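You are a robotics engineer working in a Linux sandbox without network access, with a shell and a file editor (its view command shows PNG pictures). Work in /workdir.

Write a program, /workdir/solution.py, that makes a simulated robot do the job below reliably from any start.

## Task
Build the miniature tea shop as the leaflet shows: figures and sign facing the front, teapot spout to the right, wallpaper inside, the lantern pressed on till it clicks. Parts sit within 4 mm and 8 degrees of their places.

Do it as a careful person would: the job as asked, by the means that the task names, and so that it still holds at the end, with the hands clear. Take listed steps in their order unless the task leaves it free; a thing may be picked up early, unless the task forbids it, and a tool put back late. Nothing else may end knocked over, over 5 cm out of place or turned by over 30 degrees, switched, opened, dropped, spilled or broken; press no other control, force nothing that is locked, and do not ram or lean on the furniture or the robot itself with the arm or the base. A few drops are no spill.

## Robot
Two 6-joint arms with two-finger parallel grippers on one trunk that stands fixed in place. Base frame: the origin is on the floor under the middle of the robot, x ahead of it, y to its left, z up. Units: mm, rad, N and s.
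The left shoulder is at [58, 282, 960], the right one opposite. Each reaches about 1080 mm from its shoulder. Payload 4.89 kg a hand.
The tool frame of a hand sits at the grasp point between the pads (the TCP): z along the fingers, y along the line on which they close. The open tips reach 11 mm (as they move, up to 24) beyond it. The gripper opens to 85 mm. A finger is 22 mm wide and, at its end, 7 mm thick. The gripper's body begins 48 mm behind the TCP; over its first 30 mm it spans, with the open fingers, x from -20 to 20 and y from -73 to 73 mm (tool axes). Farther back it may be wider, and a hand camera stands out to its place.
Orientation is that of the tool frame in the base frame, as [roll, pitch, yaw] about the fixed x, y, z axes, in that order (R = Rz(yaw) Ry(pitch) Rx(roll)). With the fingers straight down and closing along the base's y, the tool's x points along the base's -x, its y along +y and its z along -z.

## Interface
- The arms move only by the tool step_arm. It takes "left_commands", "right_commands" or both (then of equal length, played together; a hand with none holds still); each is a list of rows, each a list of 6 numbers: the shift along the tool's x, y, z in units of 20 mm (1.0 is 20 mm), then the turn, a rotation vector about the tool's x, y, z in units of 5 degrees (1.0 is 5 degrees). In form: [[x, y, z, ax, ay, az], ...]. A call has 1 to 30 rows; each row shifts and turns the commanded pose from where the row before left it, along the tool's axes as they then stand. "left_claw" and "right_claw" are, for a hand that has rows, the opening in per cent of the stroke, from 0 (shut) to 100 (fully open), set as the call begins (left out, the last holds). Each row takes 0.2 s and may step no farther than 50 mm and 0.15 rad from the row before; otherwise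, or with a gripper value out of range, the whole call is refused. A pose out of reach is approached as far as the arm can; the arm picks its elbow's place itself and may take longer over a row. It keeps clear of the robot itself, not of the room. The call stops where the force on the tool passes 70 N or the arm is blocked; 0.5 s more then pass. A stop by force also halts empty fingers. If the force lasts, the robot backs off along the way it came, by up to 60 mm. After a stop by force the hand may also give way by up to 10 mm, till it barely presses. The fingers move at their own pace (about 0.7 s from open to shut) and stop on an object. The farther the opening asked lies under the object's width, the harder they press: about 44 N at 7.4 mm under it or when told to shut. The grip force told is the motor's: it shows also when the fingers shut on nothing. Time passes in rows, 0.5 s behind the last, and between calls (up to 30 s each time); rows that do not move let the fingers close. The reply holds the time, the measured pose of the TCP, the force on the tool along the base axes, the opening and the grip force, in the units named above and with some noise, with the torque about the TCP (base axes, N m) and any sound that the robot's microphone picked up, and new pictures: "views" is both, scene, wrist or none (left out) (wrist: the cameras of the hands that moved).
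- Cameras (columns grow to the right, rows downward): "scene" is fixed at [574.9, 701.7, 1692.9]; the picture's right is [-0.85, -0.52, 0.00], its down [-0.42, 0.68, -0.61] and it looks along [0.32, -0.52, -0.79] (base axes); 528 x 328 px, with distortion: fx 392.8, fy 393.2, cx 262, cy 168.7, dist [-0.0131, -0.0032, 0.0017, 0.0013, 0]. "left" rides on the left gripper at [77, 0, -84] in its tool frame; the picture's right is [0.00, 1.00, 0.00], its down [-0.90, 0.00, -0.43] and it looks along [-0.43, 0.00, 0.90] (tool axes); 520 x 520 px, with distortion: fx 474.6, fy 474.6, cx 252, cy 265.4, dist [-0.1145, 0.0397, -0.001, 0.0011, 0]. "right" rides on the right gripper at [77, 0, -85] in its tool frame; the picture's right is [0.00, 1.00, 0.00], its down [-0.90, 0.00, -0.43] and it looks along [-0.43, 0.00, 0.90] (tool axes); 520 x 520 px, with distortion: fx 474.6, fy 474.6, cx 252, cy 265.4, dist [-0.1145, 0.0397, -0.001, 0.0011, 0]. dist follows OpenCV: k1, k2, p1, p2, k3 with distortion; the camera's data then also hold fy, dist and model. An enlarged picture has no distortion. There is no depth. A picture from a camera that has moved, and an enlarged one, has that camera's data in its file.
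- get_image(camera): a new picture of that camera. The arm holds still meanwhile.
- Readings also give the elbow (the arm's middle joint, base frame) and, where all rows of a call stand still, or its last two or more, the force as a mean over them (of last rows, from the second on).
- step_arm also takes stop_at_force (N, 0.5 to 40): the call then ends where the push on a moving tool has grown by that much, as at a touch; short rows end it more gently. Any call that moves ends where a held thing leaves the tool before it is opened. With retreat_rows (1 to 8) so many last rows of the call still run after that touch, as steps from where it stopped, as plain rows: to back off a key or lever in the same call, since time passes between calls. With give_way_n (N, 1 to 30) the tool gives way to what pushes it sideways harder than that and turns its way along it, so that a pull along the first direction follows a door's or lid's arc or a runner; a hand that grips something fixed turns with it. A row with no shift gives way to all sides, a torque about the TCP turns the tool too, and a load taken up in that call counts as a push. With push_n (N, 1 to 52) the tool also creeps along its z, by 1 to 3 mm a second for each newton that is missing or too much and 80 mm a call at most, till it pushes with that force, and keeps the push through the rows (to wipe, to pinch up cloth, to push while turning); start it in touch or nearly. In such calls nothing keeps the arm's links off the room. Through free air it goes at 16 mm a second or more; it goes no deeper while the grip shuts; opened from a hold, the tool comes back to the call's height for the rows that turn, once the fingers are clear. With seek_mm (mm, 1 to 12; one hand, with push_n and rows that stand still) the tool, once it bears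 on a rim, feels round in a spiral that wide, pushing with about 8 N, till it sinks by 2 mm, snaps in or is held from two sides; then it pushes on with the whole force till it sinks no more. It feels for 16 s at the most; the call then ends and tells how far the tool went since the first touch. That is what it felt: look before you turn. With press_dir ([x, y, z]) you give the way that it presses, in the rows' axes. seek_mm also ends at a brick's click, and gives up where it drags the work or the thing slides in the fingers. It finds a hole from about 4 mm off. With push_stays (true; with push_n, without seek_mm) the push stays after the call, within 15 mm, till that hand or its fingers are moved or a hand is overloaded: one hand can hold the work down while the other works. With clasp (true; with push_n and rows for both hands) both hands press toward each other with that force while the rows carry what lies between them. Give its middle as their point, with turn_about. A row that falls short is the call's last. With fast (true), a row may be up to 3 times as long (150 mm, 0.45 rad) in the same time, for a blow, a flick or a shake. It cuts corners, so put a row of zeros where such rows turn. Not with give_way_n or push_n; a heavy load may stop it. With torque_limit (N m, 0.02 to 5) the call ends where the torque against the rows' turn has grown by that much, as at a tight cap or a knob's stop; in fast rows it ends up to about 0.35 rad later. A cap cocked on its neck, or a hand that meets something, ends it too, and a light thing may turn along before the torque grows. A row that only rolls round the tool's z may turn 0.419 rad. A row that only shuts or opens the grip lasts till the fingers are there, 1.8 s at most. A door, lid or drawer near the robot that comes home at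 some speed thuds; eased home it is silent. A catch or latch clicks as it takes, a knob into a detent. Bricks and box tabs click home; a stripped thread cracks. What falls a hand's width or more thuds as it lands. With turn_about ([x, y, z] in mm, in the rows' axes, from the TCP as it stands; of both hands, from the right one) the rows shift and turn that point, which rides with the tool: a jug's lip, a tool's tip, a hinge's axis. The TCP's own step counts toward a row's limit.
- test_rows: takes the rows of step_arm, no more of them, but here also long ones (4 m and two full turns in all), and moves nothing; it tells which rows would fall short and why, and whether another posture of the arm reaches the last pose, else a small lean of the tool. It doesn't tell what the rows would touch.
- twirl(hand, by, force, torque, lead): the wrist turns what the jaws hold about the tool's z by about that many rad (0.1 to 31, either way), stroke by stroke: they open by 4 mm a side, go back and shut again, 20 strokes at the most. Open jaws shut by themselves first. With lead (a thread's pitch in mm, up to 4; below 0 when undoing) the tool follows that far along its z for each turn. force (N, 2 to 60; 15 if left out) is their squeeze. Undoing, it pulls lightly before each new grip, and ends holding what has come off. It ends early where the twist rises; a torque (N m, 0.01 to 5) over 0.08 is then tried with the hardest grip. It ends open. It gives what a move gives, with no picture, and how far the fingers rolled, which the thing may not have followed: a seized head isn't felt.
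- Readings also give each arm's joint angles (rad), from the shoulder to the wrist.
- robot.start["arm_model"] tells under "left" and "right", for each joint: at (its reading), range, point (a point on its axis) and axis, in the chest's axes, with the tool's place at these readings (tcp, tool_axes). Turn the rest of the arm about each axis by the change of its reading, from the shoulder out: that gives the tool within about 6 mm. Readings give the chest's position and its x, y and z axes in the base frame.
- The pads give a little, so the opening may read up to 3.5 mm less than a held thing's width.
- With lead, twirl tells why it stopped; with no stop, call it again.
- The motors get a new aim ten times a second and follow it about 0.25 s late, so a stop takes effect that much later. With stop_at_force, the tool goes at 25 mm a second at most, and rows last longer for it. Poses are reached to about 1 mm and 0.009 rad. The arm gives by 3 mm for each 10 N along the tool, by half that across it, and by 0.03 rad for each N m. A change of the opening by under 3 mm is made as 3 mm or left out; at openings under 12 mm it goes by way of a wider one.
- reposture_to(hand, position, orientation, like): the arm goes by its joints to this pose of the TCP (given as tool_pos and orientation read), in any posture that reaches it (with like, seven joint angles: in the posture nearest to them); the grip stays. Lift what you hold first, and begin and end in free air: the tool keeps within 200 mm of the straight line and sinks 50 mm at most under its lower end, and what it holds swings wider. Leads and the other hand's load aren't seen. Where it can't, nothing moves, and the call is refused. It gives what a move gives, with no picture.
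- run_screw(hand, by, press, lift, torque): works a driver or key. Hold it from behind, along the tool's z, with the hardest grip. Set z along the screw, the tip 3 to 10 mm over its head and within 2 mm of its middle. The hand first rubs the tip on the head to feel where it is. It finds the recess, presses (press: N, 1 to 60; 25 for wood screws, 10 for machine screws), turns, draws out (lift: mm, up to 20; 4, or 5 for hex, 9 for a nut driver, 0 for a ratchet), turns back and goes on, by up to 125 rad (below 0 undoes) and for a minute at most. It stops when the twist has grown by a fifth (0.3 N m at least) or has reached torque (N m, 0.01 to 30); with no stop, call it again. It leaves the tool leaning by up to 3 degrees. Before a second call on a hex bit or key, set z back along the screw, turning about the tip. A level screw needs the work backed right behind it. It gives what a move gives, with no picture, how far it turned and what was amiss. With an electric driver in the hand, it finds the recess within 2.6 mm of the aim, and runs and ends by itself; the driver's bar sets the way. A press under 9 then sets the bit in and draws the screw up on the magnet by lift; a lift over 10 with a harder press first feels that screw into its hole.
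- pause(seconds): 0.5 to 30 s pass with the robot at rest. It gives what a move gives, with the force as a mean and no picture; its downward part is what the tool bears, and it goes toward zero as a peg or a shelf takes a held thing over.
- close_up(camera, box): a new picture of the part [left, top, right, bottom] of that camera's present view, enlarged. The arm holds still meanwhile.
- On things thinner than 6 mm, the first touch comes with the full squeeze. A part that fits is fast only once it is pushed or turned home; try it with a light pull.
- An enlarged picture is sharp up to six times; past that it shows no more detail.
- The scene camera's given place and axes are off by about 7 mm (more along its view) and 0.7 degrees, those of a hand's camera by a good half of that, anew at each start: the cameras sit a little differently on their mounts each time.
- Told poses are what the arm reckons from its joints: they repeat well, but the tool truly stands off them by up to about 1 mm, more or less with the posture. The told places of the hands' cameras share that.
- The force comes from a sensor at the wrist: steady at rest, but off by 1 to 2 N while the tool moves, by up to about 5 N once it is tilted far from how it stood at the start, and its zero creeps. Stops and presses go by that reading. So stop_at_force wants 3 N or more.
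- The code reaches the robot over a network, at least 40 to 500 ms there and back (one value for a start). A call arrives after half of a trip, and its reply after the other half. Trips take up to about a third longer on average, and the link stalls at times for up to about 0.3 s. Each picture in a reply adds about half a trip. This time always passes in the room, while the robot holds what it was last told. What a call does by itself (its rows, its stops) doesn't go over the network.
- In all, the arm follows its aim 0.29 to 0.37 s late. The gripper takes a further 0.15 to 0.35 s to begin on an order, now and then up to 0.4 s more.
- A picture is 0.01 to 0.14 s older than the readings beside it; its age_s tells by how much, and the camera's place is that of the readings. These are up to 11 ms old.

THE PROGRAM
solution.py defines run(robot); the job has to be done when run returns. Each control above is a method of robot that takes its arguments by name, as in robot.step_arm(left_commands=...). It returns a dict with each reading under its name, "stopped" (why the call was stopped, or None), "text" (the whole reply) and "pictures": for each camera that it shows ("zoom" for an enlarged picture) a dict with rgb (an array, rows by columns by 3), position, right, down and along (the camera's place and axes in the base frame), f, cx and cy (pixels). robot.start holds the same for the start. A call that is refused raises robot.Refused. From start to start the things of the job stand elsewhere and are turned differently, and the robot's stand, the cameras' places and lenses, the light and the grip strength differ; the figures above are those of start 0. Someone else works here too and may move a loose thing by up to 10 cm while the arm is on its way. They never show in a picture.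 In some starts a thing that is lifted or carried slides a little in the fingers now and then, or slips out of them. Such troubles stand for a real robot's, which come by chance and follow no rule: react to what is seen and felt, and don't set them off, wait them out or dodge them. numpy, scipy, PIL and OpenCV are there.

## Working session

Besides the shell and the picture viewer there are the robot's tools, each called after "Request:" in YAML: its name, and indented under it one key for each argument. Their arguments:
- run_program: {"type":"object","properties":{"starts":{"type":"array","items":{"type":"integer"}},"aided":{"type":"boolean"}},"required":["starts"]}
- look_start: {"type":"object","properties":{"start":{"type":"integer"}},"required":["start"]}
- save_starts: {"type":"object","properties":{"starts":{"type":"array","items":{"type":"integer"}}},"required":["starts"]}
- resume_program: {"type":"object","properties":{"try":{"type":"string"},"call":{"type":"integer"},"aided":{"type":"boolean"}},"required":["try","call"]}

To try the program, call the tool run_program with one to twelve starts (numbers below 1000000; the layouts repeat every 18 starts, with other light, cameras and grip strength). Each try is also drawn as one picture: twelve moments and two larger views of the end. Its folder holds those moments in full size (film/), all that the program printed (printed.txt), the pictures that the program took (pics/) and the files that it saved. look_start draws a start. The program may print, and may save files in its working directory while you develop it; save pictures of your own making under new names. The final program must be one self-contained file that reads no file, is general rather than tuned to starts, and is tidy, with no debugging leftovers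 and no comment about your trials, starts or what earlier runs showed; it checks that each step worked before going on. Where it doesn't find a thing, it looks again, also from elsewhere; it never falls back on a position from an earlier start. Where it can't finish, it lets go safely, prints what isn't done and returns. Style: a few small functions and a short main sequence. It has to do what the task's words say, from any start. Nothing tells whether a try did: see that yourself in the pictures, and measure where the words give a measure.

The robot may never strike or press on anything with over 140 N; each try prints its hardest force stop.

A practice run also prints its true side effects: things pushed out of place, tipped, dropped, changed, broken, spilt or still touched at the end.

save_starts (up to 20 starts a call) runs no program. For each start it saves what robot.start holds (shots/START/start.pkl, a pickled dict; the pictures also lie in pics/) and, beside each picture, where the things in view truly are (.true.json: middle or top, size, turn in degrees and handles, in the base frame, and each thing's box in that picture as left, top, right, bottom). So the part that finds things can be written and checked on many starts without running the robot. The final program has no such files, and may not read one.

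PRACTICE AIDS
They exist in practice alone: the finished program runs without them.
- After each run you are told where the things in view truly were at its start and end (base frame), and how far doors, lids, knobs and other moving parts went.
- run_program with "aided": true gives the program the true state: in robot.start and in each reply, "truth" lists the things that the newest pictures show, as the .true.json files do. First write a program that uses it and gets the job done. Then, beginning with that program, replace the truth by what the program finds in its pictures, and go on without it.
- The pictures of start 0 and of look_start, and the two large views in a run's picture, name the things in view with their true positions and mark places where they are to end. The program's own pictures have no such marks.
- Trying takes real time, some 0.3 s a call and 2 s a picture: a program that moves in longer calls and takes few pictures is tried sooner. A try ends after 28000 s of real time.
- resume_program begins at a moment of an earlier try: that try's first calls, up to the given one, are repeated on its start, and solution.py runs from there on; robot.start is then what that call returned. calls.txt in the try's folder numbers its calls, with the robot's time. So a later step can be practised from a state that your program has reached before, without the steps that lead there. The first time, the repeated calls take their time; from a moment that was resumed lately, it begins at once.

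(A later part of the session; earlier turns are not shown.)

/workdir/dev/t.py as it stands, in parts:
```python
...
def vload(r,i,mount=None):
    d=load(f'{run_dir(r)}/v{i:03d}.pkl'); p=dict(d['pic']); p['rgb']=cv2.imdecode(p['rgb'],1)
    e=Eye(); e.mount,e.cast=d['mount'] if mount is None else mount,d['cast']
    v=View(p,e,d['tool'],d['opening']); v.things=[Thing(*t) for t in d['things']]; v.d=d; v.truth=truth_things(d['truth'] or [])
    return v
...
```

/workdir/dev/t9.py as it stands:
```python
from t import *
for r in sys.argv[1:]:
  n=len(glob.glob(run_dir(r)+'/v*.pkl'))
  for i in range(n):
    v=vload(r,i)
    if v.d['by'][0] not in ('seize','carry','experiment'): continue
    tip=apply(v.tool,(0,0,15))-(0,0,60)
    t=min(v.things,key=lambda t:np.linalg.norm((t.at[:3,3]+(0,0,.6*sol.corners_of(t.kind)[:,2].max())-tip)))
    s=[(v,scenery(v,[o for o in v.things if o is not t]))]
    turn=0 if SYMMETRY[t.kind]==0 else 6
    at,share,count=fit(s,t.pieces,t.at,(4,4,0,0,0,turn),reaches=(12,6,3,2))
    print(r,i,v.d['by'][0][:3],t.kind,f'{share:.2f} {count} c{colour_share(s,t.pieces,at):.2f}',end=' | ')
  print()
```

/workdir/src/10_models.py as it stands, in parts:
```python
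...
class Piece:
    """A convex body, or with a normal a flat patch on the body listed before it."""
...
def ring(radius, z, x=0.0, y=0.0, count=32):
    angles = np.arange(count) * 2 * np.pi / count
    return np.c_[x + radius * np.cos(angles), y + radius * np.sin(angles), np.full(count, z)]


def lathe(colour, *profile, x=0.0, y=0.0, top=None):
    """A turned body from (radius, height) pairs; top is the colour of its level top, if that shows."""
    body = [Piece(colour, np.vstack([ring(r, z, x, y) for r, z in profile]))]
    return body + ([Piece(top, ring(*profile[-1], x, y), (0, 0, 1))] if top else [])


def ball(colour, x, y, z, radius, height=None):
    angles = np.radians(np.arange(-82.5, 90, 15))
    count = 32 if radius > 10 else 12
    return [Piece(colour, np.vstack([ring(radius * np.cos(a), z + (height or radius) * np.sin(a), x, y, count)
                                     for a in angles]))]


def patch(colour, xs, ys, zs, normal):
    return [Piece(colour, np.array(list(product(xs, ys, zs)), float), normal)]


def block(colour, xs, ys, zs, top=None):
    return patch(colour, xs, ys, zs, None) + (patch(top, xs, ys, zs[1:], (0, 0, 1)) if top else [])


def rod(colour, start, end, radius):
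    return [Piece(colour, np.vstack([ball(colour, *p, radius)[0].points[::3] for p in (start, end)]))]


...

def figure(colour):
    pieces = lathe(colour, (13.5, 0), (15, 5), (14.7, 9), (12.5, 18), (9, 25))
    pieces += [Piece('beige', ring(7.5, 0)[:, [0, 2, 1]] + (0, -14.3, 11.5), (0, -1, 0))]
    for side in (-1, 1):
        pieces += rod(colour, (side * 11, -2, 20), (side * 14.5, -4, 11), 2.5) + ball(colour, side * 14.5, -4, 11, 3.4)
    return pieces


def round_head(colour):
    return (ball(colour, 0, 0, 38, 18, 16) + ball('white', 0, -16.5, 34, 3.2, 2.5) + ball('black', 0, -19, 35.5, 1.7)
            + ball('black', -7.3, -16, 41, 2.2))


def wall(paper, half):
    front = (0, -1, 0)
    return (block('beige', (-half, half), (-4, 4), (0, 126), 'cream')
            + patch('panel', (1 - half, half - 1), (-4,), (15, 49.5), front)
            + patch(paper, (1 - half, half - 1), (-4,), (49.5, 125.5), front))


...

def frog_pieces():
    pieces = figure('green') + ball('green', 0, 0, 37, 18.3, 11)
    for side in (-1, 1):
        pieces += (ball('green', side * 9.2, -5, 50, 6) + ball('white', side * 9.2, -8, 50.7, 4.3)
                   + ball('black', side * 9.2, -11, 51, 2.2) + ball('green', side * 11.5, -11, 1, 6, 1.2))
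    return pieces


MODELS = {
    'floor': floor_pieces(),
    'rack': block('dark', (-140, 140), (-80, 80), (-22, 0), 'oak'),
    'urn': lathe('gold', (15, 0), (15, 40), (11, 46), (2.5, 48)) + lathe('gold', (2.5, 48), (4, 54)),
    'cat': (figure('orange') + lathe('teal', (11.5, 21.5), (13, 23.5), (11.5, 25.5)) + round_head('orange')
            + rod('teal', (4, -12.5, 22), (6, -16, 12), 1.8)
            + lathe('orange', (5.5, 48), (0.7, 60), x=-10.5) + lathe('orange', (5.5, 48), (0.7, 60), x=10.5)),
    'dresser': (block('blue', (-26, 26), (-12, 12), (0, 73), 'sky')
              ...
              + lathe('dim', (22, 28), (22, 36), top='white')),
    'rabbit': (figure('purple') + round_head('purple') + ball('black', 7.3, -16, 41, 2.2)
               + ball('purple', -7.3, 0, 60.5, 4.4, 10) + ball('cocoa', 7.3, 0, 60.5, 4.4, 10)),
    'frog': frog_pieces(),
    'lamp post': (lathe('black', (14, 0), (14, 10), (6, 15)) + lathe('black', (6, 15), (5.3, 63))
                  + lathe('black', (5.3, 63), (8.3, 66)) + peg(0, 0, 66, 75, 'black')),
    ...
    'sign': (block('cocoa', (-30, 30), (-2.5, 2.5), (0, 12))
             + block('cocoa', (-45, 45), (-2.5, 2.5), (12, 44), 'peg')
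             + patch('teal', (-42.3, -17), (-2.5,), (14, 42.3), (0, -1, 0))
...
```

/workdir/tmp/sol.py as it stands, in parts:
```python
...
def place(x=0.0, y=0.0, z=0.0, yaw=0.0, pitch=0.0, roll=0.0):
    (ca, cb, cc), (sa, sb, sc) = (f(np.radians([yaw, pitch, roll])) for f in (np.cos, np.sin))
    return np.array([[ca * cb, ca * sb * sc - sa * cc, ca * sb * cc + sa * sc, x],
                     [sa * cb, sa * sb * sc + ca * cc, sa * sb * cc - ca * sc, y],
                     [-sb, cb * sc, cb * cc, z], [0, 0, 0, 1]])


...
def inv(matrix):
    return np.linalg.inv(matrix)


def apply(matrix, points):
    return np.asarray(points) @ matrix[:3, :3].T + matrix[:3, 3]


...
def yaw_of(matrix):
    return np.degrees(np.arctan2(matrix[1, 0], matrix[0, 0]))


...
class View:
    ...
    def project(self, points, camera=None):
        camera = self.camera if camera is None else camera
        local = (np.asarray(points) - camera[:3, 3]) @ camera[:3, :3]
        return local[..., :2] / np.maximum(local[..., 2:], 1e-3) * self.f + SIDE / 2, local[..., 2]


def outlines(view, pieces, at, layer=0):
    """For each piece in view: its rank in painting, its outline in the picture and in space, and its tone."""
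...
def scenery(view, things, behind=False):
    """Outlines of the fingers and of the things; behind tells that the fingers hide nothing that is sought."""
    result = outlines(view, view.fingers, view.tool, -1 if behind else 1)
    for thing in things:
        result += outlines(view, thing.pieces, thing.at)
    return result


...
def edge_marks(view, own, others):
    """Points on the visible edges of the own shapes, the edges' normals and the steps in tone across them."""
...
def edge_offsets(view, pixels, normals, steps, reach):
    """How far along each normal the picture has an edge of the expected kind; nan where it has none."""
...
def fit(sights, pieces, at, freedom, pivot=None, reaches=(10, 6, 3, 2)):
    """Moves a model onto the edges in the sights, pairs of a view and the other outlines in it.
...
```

View /workdir/tmp/a.png

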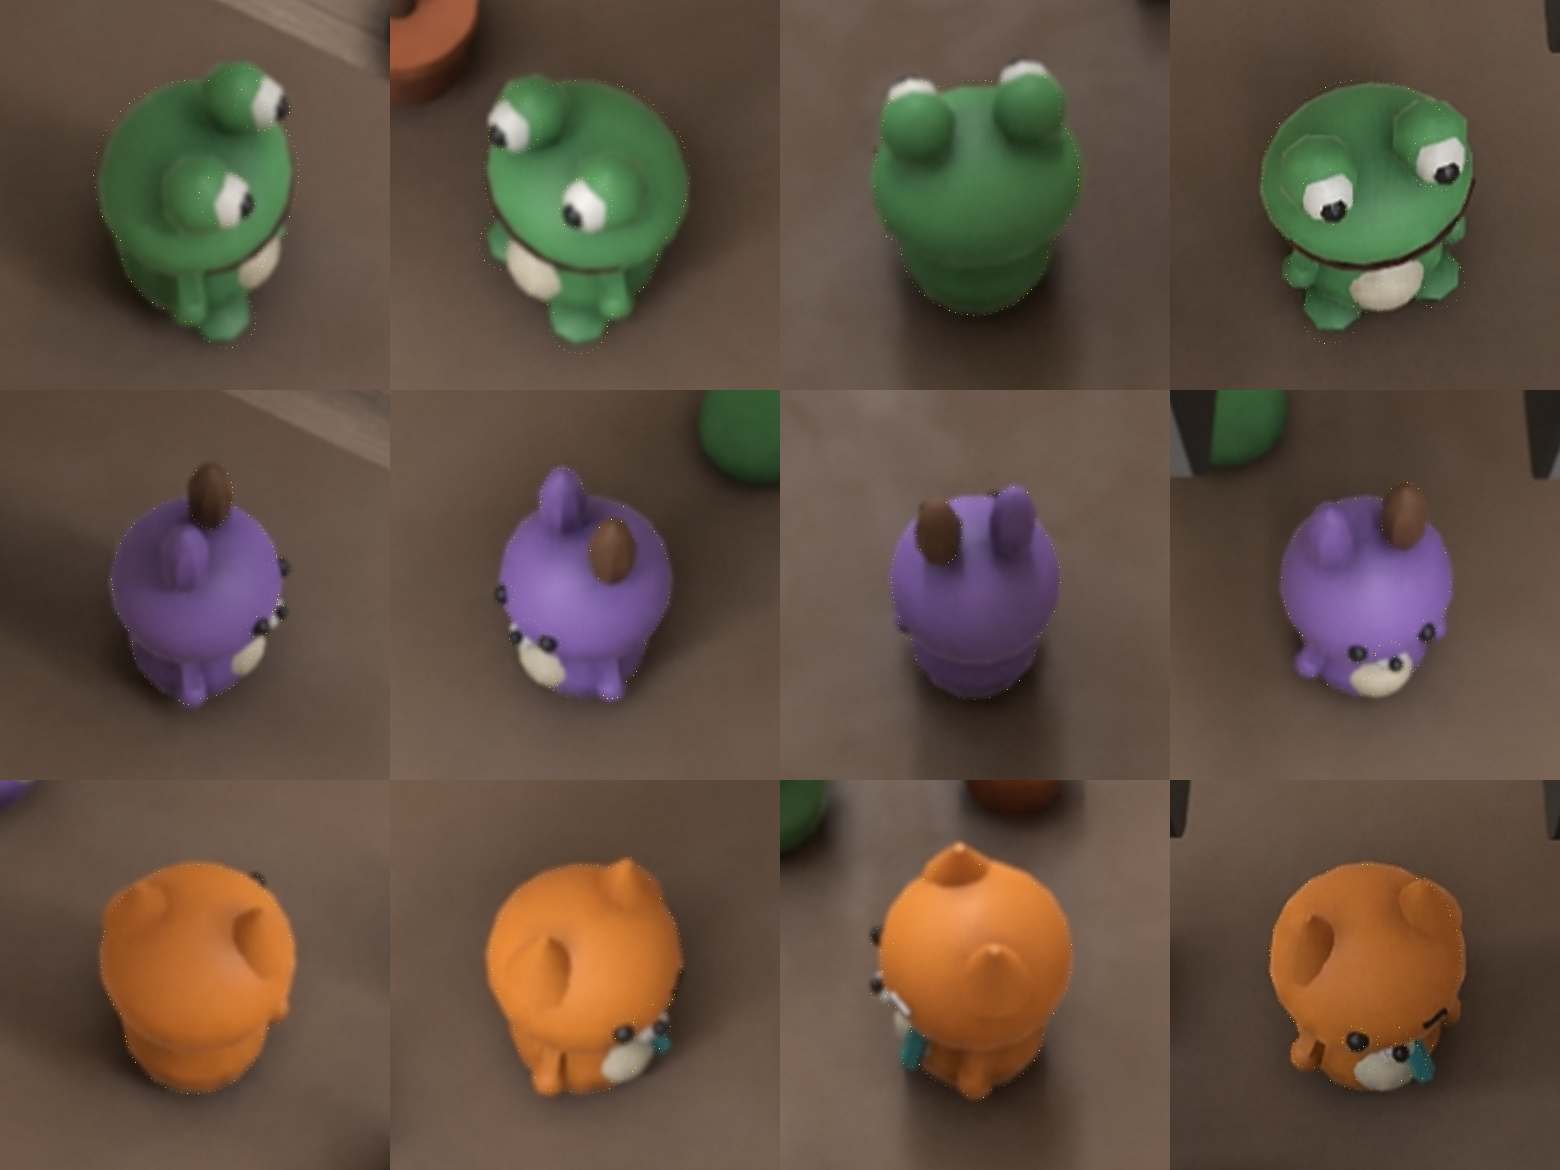

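```bash
cd /workdir; python - <<'E'
p='src/10_models.py'; s=open(p).read()
s=s.replace('''def ball(colour, x, y, z, radius, height=None):
    angles = np.radians(np.arange(-82.5, 90, 15))
    count = 32 if radius > 10 else 12
    return [Piece(colour, np.vstack([ring(radius * np.cos(a), z + (height or radius) * np.sin(a), x, y, count)
                                     for a in angles]))]
''','''def ball(colour, x, y, z, *radii):
    """A ball with one radius, or with one along each axis."""
    count = 32 if radii[0] > 10 else 12
    unit = np.vstack([ring(np.cos(a), np.sin(a), count=count) for a in np.radians(np.arange(-82.5, 90, 15))])
    return [Piece(colour, unit * radii + (x, y, z))]
''')
s=s.replace("ball(colour, 0, 0, 38, 18, 16) + ball('white', 0, -16.5, 34, 3.2, 2.5)","ball(colour, 0, 0, 38, 18, 18, 16) + ball('white', 0, -16.5, 34, 3.2, 3.2, 2.5)")
s=s.replace("37, 18.3, 11)","37, 18.3, 18.3, 11)").replace("-11, 1, 6, 1.2)","-11, 1, 6, 6, 1.2)").replace("60.5, 4.4, 10)","60.5, 4.4, 4.4, 10)")
open(p,'w').write(s)
E
cd dev; cat > t11.py <<'E'
from t import *
from scipy.optimize import least_squares
P=dict(b0=13.5,b1=15,b2=14.7,b3=12.5,belr=7.,bely=-11,belz=12,bely2=4,belh=8,ax=11,ay=-2,az=20,hx=14.5,hy=-4,hz=11,ar=2.5,hr=3.4,
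 Hr=18,Hz=38,Hh=16,ex=7.3,ey=-16,ez=41,er=2.2,my=-16.5,mz=34,mx=3.2,mr=2.5,ny=-19,nz=35.5,nr=1.7,
 rx=7.3,ry=0,rz=60.5,rr=4.4,rd=4.0,rh=10,cx=10.5,cy=0,cr=5.5,ct=60,sx=6,sy=-16,sz=12,sr=1.8,
 Fx=18,Fy=17,Fz=37,Fh=11,Fo=0,gx=9.2,gy=-5,gz=50,gr=6,wx=9.2,wy=-8,wz=50.7,wr=4.3,ky=-11,kz=51,kr=2.2,fx=11,fy=-10,fz=1.5,fa=5,fb=6)
def fig(p,c):
    m=lathe(c,(p.b0,0),(p.b1,5),(p.b2,9),(p.b3,18),(9,25))+ball('beige',0,p.bely,p.belz,p.belr,p.bely2,p.belh)
    for s in(-1,1): m+=rod(c,(s*p.ax,p.ay,p.az),(s*p.hx,p.hy,p.hz),p.ar)+ball(c,s*p.hx,p.hy,p.hz,p.hr)
    return m
def head(p,c): return ball(c,0,0,p.Hz,p.Hr,p.Hr,p.Hh)+ball('white',0,p.my,p.mz,p.mx,p.mr,p.mr)+ball('black',0,p.ny,p.nz,p.nr)+ball('black',-p.ex,p.ey,p.ez,p.er)
def model(k,p):
    if k=='rabbit': return fig(p,'purple')+head(p,'purple')+ball('black',p.ex,p.ey,p.ez,p.er)+ball('purple',-p.rx,p.ry,p.rz,p.rr,p.rd,p.rh)+ball('cocoa',p.rx,p.ry,p.rz,p.rr,p.rd,p.rh)
    if k=='cat': return fig(p,'orange')+head(p,'orange')+rod('teal',(4,-12.5,22),(p.sx,p.sy,p.sz),p.sr)+lathe('orange',(p.cr,48),(.7,p.ct),x=-p.cx,y=p.cy)+lathe('orange',(p.cr,48),(.7,p.ct),x=p.cx,y=p.cy)
    m=fig(p,'green')+ball('green',0,p.Fo,p.Fz,p.Fx,p.Fy,p.Fh)
    for s in(-1,1): m+=ball('green',s*p.gx,p.gy,p.gz,p.gr)+ball('white',s*p.wx,p.wy,p.wz,p.wr)+ball('black',s*p.wx,p.ky,p.kz,p.kr)+ball('green',s*p.fx,p.fy,p.fz,p.fa,p.fb,1.5)
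    return m
sets=[('frog','014',(27,28,29,30)),('rabbit','014',(34,35,36,37)),('cat','012',(22,23,24,25)),('frog','014',(33,)),('rabbit','014',(40,)),('cat','012',(28,))]
D=[]
for k,r,ix in sets:
    vs=[vload(r,i) for i in ix]; t=[t for t in vs[-1].things if t.kind==k][0]
    s=[(v,scenery(v,[o for o in vs[-1].things if o is not t])) for v in vs]
    D.append([k,s,fit(s,t.pieces,t.at,(4,4,0,0,0,6))[0]])
names=list(P); x0=np.array([P[n] for n in names],float); x=np.r_[x0,np.zeros(3*len(D))]
def sd(px,found):
    h=cv2.convexHull(px.astype(np.float32),returnPoints=False)[:,0]; a=px[h]; e=np.roll(a,-1,0)-a; n=e[:,::-1]*(1,-1)/(np.linalg.norm(e,axis=1)[:,None]+1e-9)
    return (found@n.T-(a*n).sum(1)).max(1)
for it,reach in enumerate((5,4,3,2)):
    p=NS(**dict(zip(names,x))); M=[]; tot=0
    for j,(k,s,at) in enumerate(D):
        m=model(k,p); a=at@place(*x[len(names)+3*j:][:2],0,x[len(names)+3*j+2])
        for v,o in s:
            sh=outlines(v,m,a); assert len(sh)==len(m)
            pts,px,nr,st=edge_marks(v,sh,o); off=edge_offsets(v,px,nr,st,reach); ok=~np.isnan(off); f=px+off[:,None]*nr; tot+=len(px)
            own=np.argmin([abs(sd(q[1],px)) for q in sh],0)
            for i in range(len(m)):
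                if (ok&(own==i)).any(): M.append((j,v,i,f[ok&(own==i)]))
    def res(x):
        p=NS(**dict(zip(names,x))); ms={k:model(k,p) for k in('frog','cat','rabbit')}
        A=[at@place(*x[len(names)+3*j:][:2],0,x[len(names)+3*j+2]) for j,(k,s,at) in enumerate(D)]
        return np.concatenate([sd(v.project(apply(A[j],ms[D[j][0]][i].points))[0],f) for j,v,i,f in M]+[(x[:len(names)]-x0)*.4])
    r=least_squares(res,x,loss='soft_l1',f_scale=.5,max_nfev=5,diff_step=None); x=r.x
    print(it,len(r.fun),tot,(abs(r.fun[:-len(names)])<1.2).sum()/tot,flush=True)
print({n:round(float(v),1) for n,v in zip(names,x)}); print(x[len(names):].reshape(-1,3),[ (d[2][:2,3],yaw_of(d[2])) for d in D])
E
time python t11.py
```

```text
0 2661 2970 0.7198653198653199
1 2787 2876 0.8139777468706537
2 2796 2880 0.8270833333333333
3 2775 2887 0.8320055420852096
{'b0': 13.1, 'b1': 14.6, 'b2': 15.4, 'b3': 12.5, 'belr': 7.2, 'bely': -13.4, 'belz': 14.4, 'bely2': 3.9, 'belh': 10.3, 'ax': 11.3, 'ay': -2.3, 'az': 20.2, 'hx': 15.6, 'hy': -5.1, 'hz': 12.4, 'ar': 3.6, 'hr': 3.1, 'Hr': 18.2, 'Hz': 38.4, 'Hh': 16.3, 'ex': 7.3, 'ey': -16.8, 'ez': 41.9, 'er': 1.8, 'my': -18.1, 'mz': 34.8, 'mx': 3.8, 'mr': 1.0, 'ny': -19.4, 'nz': 36.1, 'nr': 1.5, 'rx': 7.2, 'ry': -0.1, 'rz': 60.2, 'rr': 4.5, 'rd': 4.5, 'rh': 10.6, 'cx': 10.2, 'cy': -0.2, 'cr': 7.4, 'ct': 60.6, 'sx': 6.9, 'sy': -16.0, 'sz': 10.8, 'sr': 2.5, 'Fx': 18.9, 'Fy': 16.7, 'Fz': 37.2, 'Fh': 11.1, 'Fo': -0.1, 'gx': 9.9, 'gy': -4.0, 'gz': 50.5, 'gr': 6.2, 'wx': 9.5, 'wy': -9.4, 'wz': 51.3, 'wr': 3.8, 'ky': -11.9, 'kz': 51.8, 'kr': 1.6, 'fx': 10.3, 'fy': -9.8, 'fz': 2.6, 'fa': 6.1, 'fb': 5.8}
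[[ 0.04  0.28  0.1 ]
 [-0.01  0.05  0.07]
 [-0.21  0.01  0.72]
 [ 0.03  0.96 -0.62]
 [-0.06 -0.07 -0.22]
 [-0.01 -0.23 -0.46]] [(array([ 669.7 , -112.75]), np.float64(-169.38636334681343)), (array([ 685.42, -253.27]), np.float64(-168.88755618595647)), (array([ 720.63, -171.86]), np.float64(-72.5657616413983)), (array([718.37, 199.22]), np.float64(-84.68974676235875)), (array([727.88, 108.91]), np.float64(-85.72419734774451)), (array([840.51, 101.25]), np.float64(-84.58868964034559))]
real	0m18.592s
user	0m20.064s
sys	0m0.144s
```

```bash
cd /workdir; cp -r src src_c2; python - <<'E'
p='src/10_models.py'; s=open(p).read()
a=s.index('def figure(colour)'); b=s.index('def wall(')
s=s[:a]+'''def figure(colour):
    pieces = lathe(colour, (13, 0), (14.6, 5), (15.3, 9), (12.5, 18), (9, 25)) + ball('beige', 0, -13, 13.5, 7, 4, 9)
    for side in (-1, 1):
        pieces += rod(colour, (side * 11.3, -2.3, 20), (side * 15.5, -5, 12.4), 3.4)
    return pieces


def round_head(colour):
    return (ball(colour, 0, 0, 38.4, 18.2, 18.2, 16.3) + ball('white', 0, -17.6, 34.8, 3.8, 1.5, 1.5)
            + ball('black', 0, -19.4, 36, 1.5) + ball('black', -7.3, -16.8, 42, 1.8))


'''+s[b:]
a=s.index('def frog_pieces'); b=s.index('MODELS = {')
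s=s[:a]+'''def frog_pieces():
    pieces = figure('green') + ball('green', 0, 0, 37.2, 18.9, 16.7, 11.1)
    for side in (-1, 1):
        pieces += (ball('green', side * 9.9, -4, 50.5, 6.2) + ball('white', side * 9.5, -9.4, 51.3, 3.8)
                   + ball('black', side * 9.5, -11.9, 51.8, 1.6) + ball('green', side * 10.3, -9.8, 2.5, 6, 5.8, 1.5))
    return pieces


'''+s[b:]
s=s.replace('''    'cat': (figure('orange') + lathe('teal', (11.5, 21.5), (13, 23.5), (11.5, 25.5)) + round_head('orange')
            + rod('teal', (4, -12.5, 22), (6, -16, 12), 1.8)
            + lathe('orange', (5.5, 48), (0.7, 60), x=-10.5) + lathe('orange', (5.5, 48), (0.7, 60), x=10.5)),''',
'''    'cat': (figure('orange') + round_head('orange') + rod('teal', (4, -12.5, 22), (6.9, -16, 11), 2.4)
            + lathe('orange', (7.4, 48), (0.7, 60.6), x=-10.2) + lathe('orange', (7.4, 48), (0.7, 60.6), x=10.2)),''')
s=s.replace("ball('black', 7.3, -16, 41, 2.2)\n","ball('black', 7.3, -16.8, 42, 1.8)\n").replace("7.3, 0, 60.5, 4.4, 4.4, 10)","7.2, 0, 60.2, 4.5, 4.5, 10.6)")
s=s.replace("(12, 44), 'peg')","(12, 44), 'rust')")
s=s.replace("""    'lamp post': (lathe('black', (14, 0), (14, 10), (6, 15))""","""    'lamp post': (lathe('black', (14, 0), (14, 10), (6, 15))""")
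a=s.index("\n\nSLOT = ")
s=s[:a]+'''
RACK_SLOT = 12.0  # how deep the walls and the sign stand in the rack
RACKED = [('long wall', 0, 60), ('short wall', -70, 0), ('short wall', 70, 0), ('sign', 0, -60)]
SUNK = {kind: [Piece(p.colour, np.maximum(p.points, (-np.inf, -np.inf, RACK_SLOT)), p.normal) for p in MODELS[kind]]
        for kind, _, _ in RACKED}
MODELS['full rack'] = MODELS['rack'] + [Piece(p.colour, p.points + (x, y, -RACK_SLOT), p.normal)
                                        for kind, x, y in RACKED for p in SUNK[kind]]
FOOT = {'floor': -22, 'rack': -22, 'full rack': -22}  # where the origin is not at the foot
SYMMETRY = {kind: 0 for kind in MODELS}  # the least turn that leaves a thing as it was
SYMMETRY.update({kind: 360 for kind in ('floor', 'rack', 'full rack', 'cat', 'dresser', 'teapot', 'rabbit', 'frog',
                                        'long wall', 'short wall', 'sign')}, counter=180, awning=180)
TOPS = {  # what shows from above: colours, height, and radius or half length and half width
    'floor': (('white', 'grey', 'wood'), 22, 140, 95), 'rack': (('oak',), 22, 140, 80),
    'full rack': (('cream',), 136, 130, 4), 'long wall': (('cream',), 136, 130, 4),
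    'short wall': (('cream',), 136, 34, 4), 'sign': (('rust',), 54, 45, 3),
    'awning': (('red', 'white'), 10, 138, 26), 'counter': (('wood',), 31, 58, 16), 'dresser': (('sky',), 73, 26, 12),
    'urn': (('gold', 'yellow'), 30, 16), 'cat': (('orange',), 36, 18), 'cake': (('cream',), 18, 13),
    'teapot': (('teal',), 12, 12), 'stool': (('red', 'maroon'), 16, 13), 'table': (('white',), 36, 22),
    'rabbit': (('purple',), 36, 18), 'frog': (('green',), 34, 18), 'lamp post': (('black',), 10, 14),
    'plant pot': (('clay',), 22, 16), 'lantern': (('yellow', 'black'), 14, 14), 'bush': (('leaf',), 15, 17)}


@dataclass(eq=False)
class Thing:
    """local is its place in the room, or on the base that it stands in; None while that is not known."""
    kind: str
    local: np.ndarray = None
    base: 'Thing' = None

    @property
    def known(self):
        return self.local is not None and (not self.base or self.base.known)

    @property
    def at(self):
        return self.base.at @ self.local if self.base else self.local

    @at.setter
    def at(self, at):
        self.local = inv(self.base.at) @ at if self.base else at

    @property
    def pieces(self):
        return SUNK[self.kind] if self.base and self.kind in SUNK else MODELS[self.kind]


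'''
s=s.replace("""    'rack': block('dark', (-140, 140), (-80, 80), (-22, 0), 'oak'),
""","""    'rack': (block('dark', (-140, 140), (-80, 80), (-22, 0), 'oak')
             + patch('dark', (-130.5, 130.5), (55.5, 64.5), (0,), (0, 0, 1))),
""")
open(p,'w').write(s)
E
grep -n "fit_upright\|MODELS\[" src/2*.py src/40*.py; cd dev; python - <<'E'
import re
s=open('t.py').read()
s=s.replace("v.things=[Thing(*t) for t in d['things']]","v.things=[Thing(t[0],t[1],Thing('floor',np.eye(4)) if t[2] else None) for t in d['things']]")
open('t.py','w').write(s)
E
python t9.py 014 016 2>&1 | tail -3
```

```text
src/25_search.py:14:def fit_upright(sights, kind, at, play=10.0, reaches=(10, 6, 3, 2)):
src/25_search.py:17:    at, share, count = fit(sights, MODELS[kind], at, (play, play, 0, 0, 0, turn), reaches=reaches)
src/25_search.py:18:    return at, share * colour_share(sights, MODELS[kind], at) * min(count / 25, 1)
src/25_search.py:66:    return max((fit_upright(sights, kind, at @ place(yaw=turn) @ origin) for turn in turns), key=lambda f: f[1])
src/25_search.py:89:    pieces, matched = MODELS['floor'], []
src/40_plan.py:93:    points = np.vstack([piece.points for piece in MODELS[kind]])
    Step('long wall', place(0, 82, -SLOT), SLOT, 100), Step('short wall', place(-126, 42, -SLOT, 90), SLOT, 100),
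                                    ^^^^
NameError: name 'SLOT' is not defined
```

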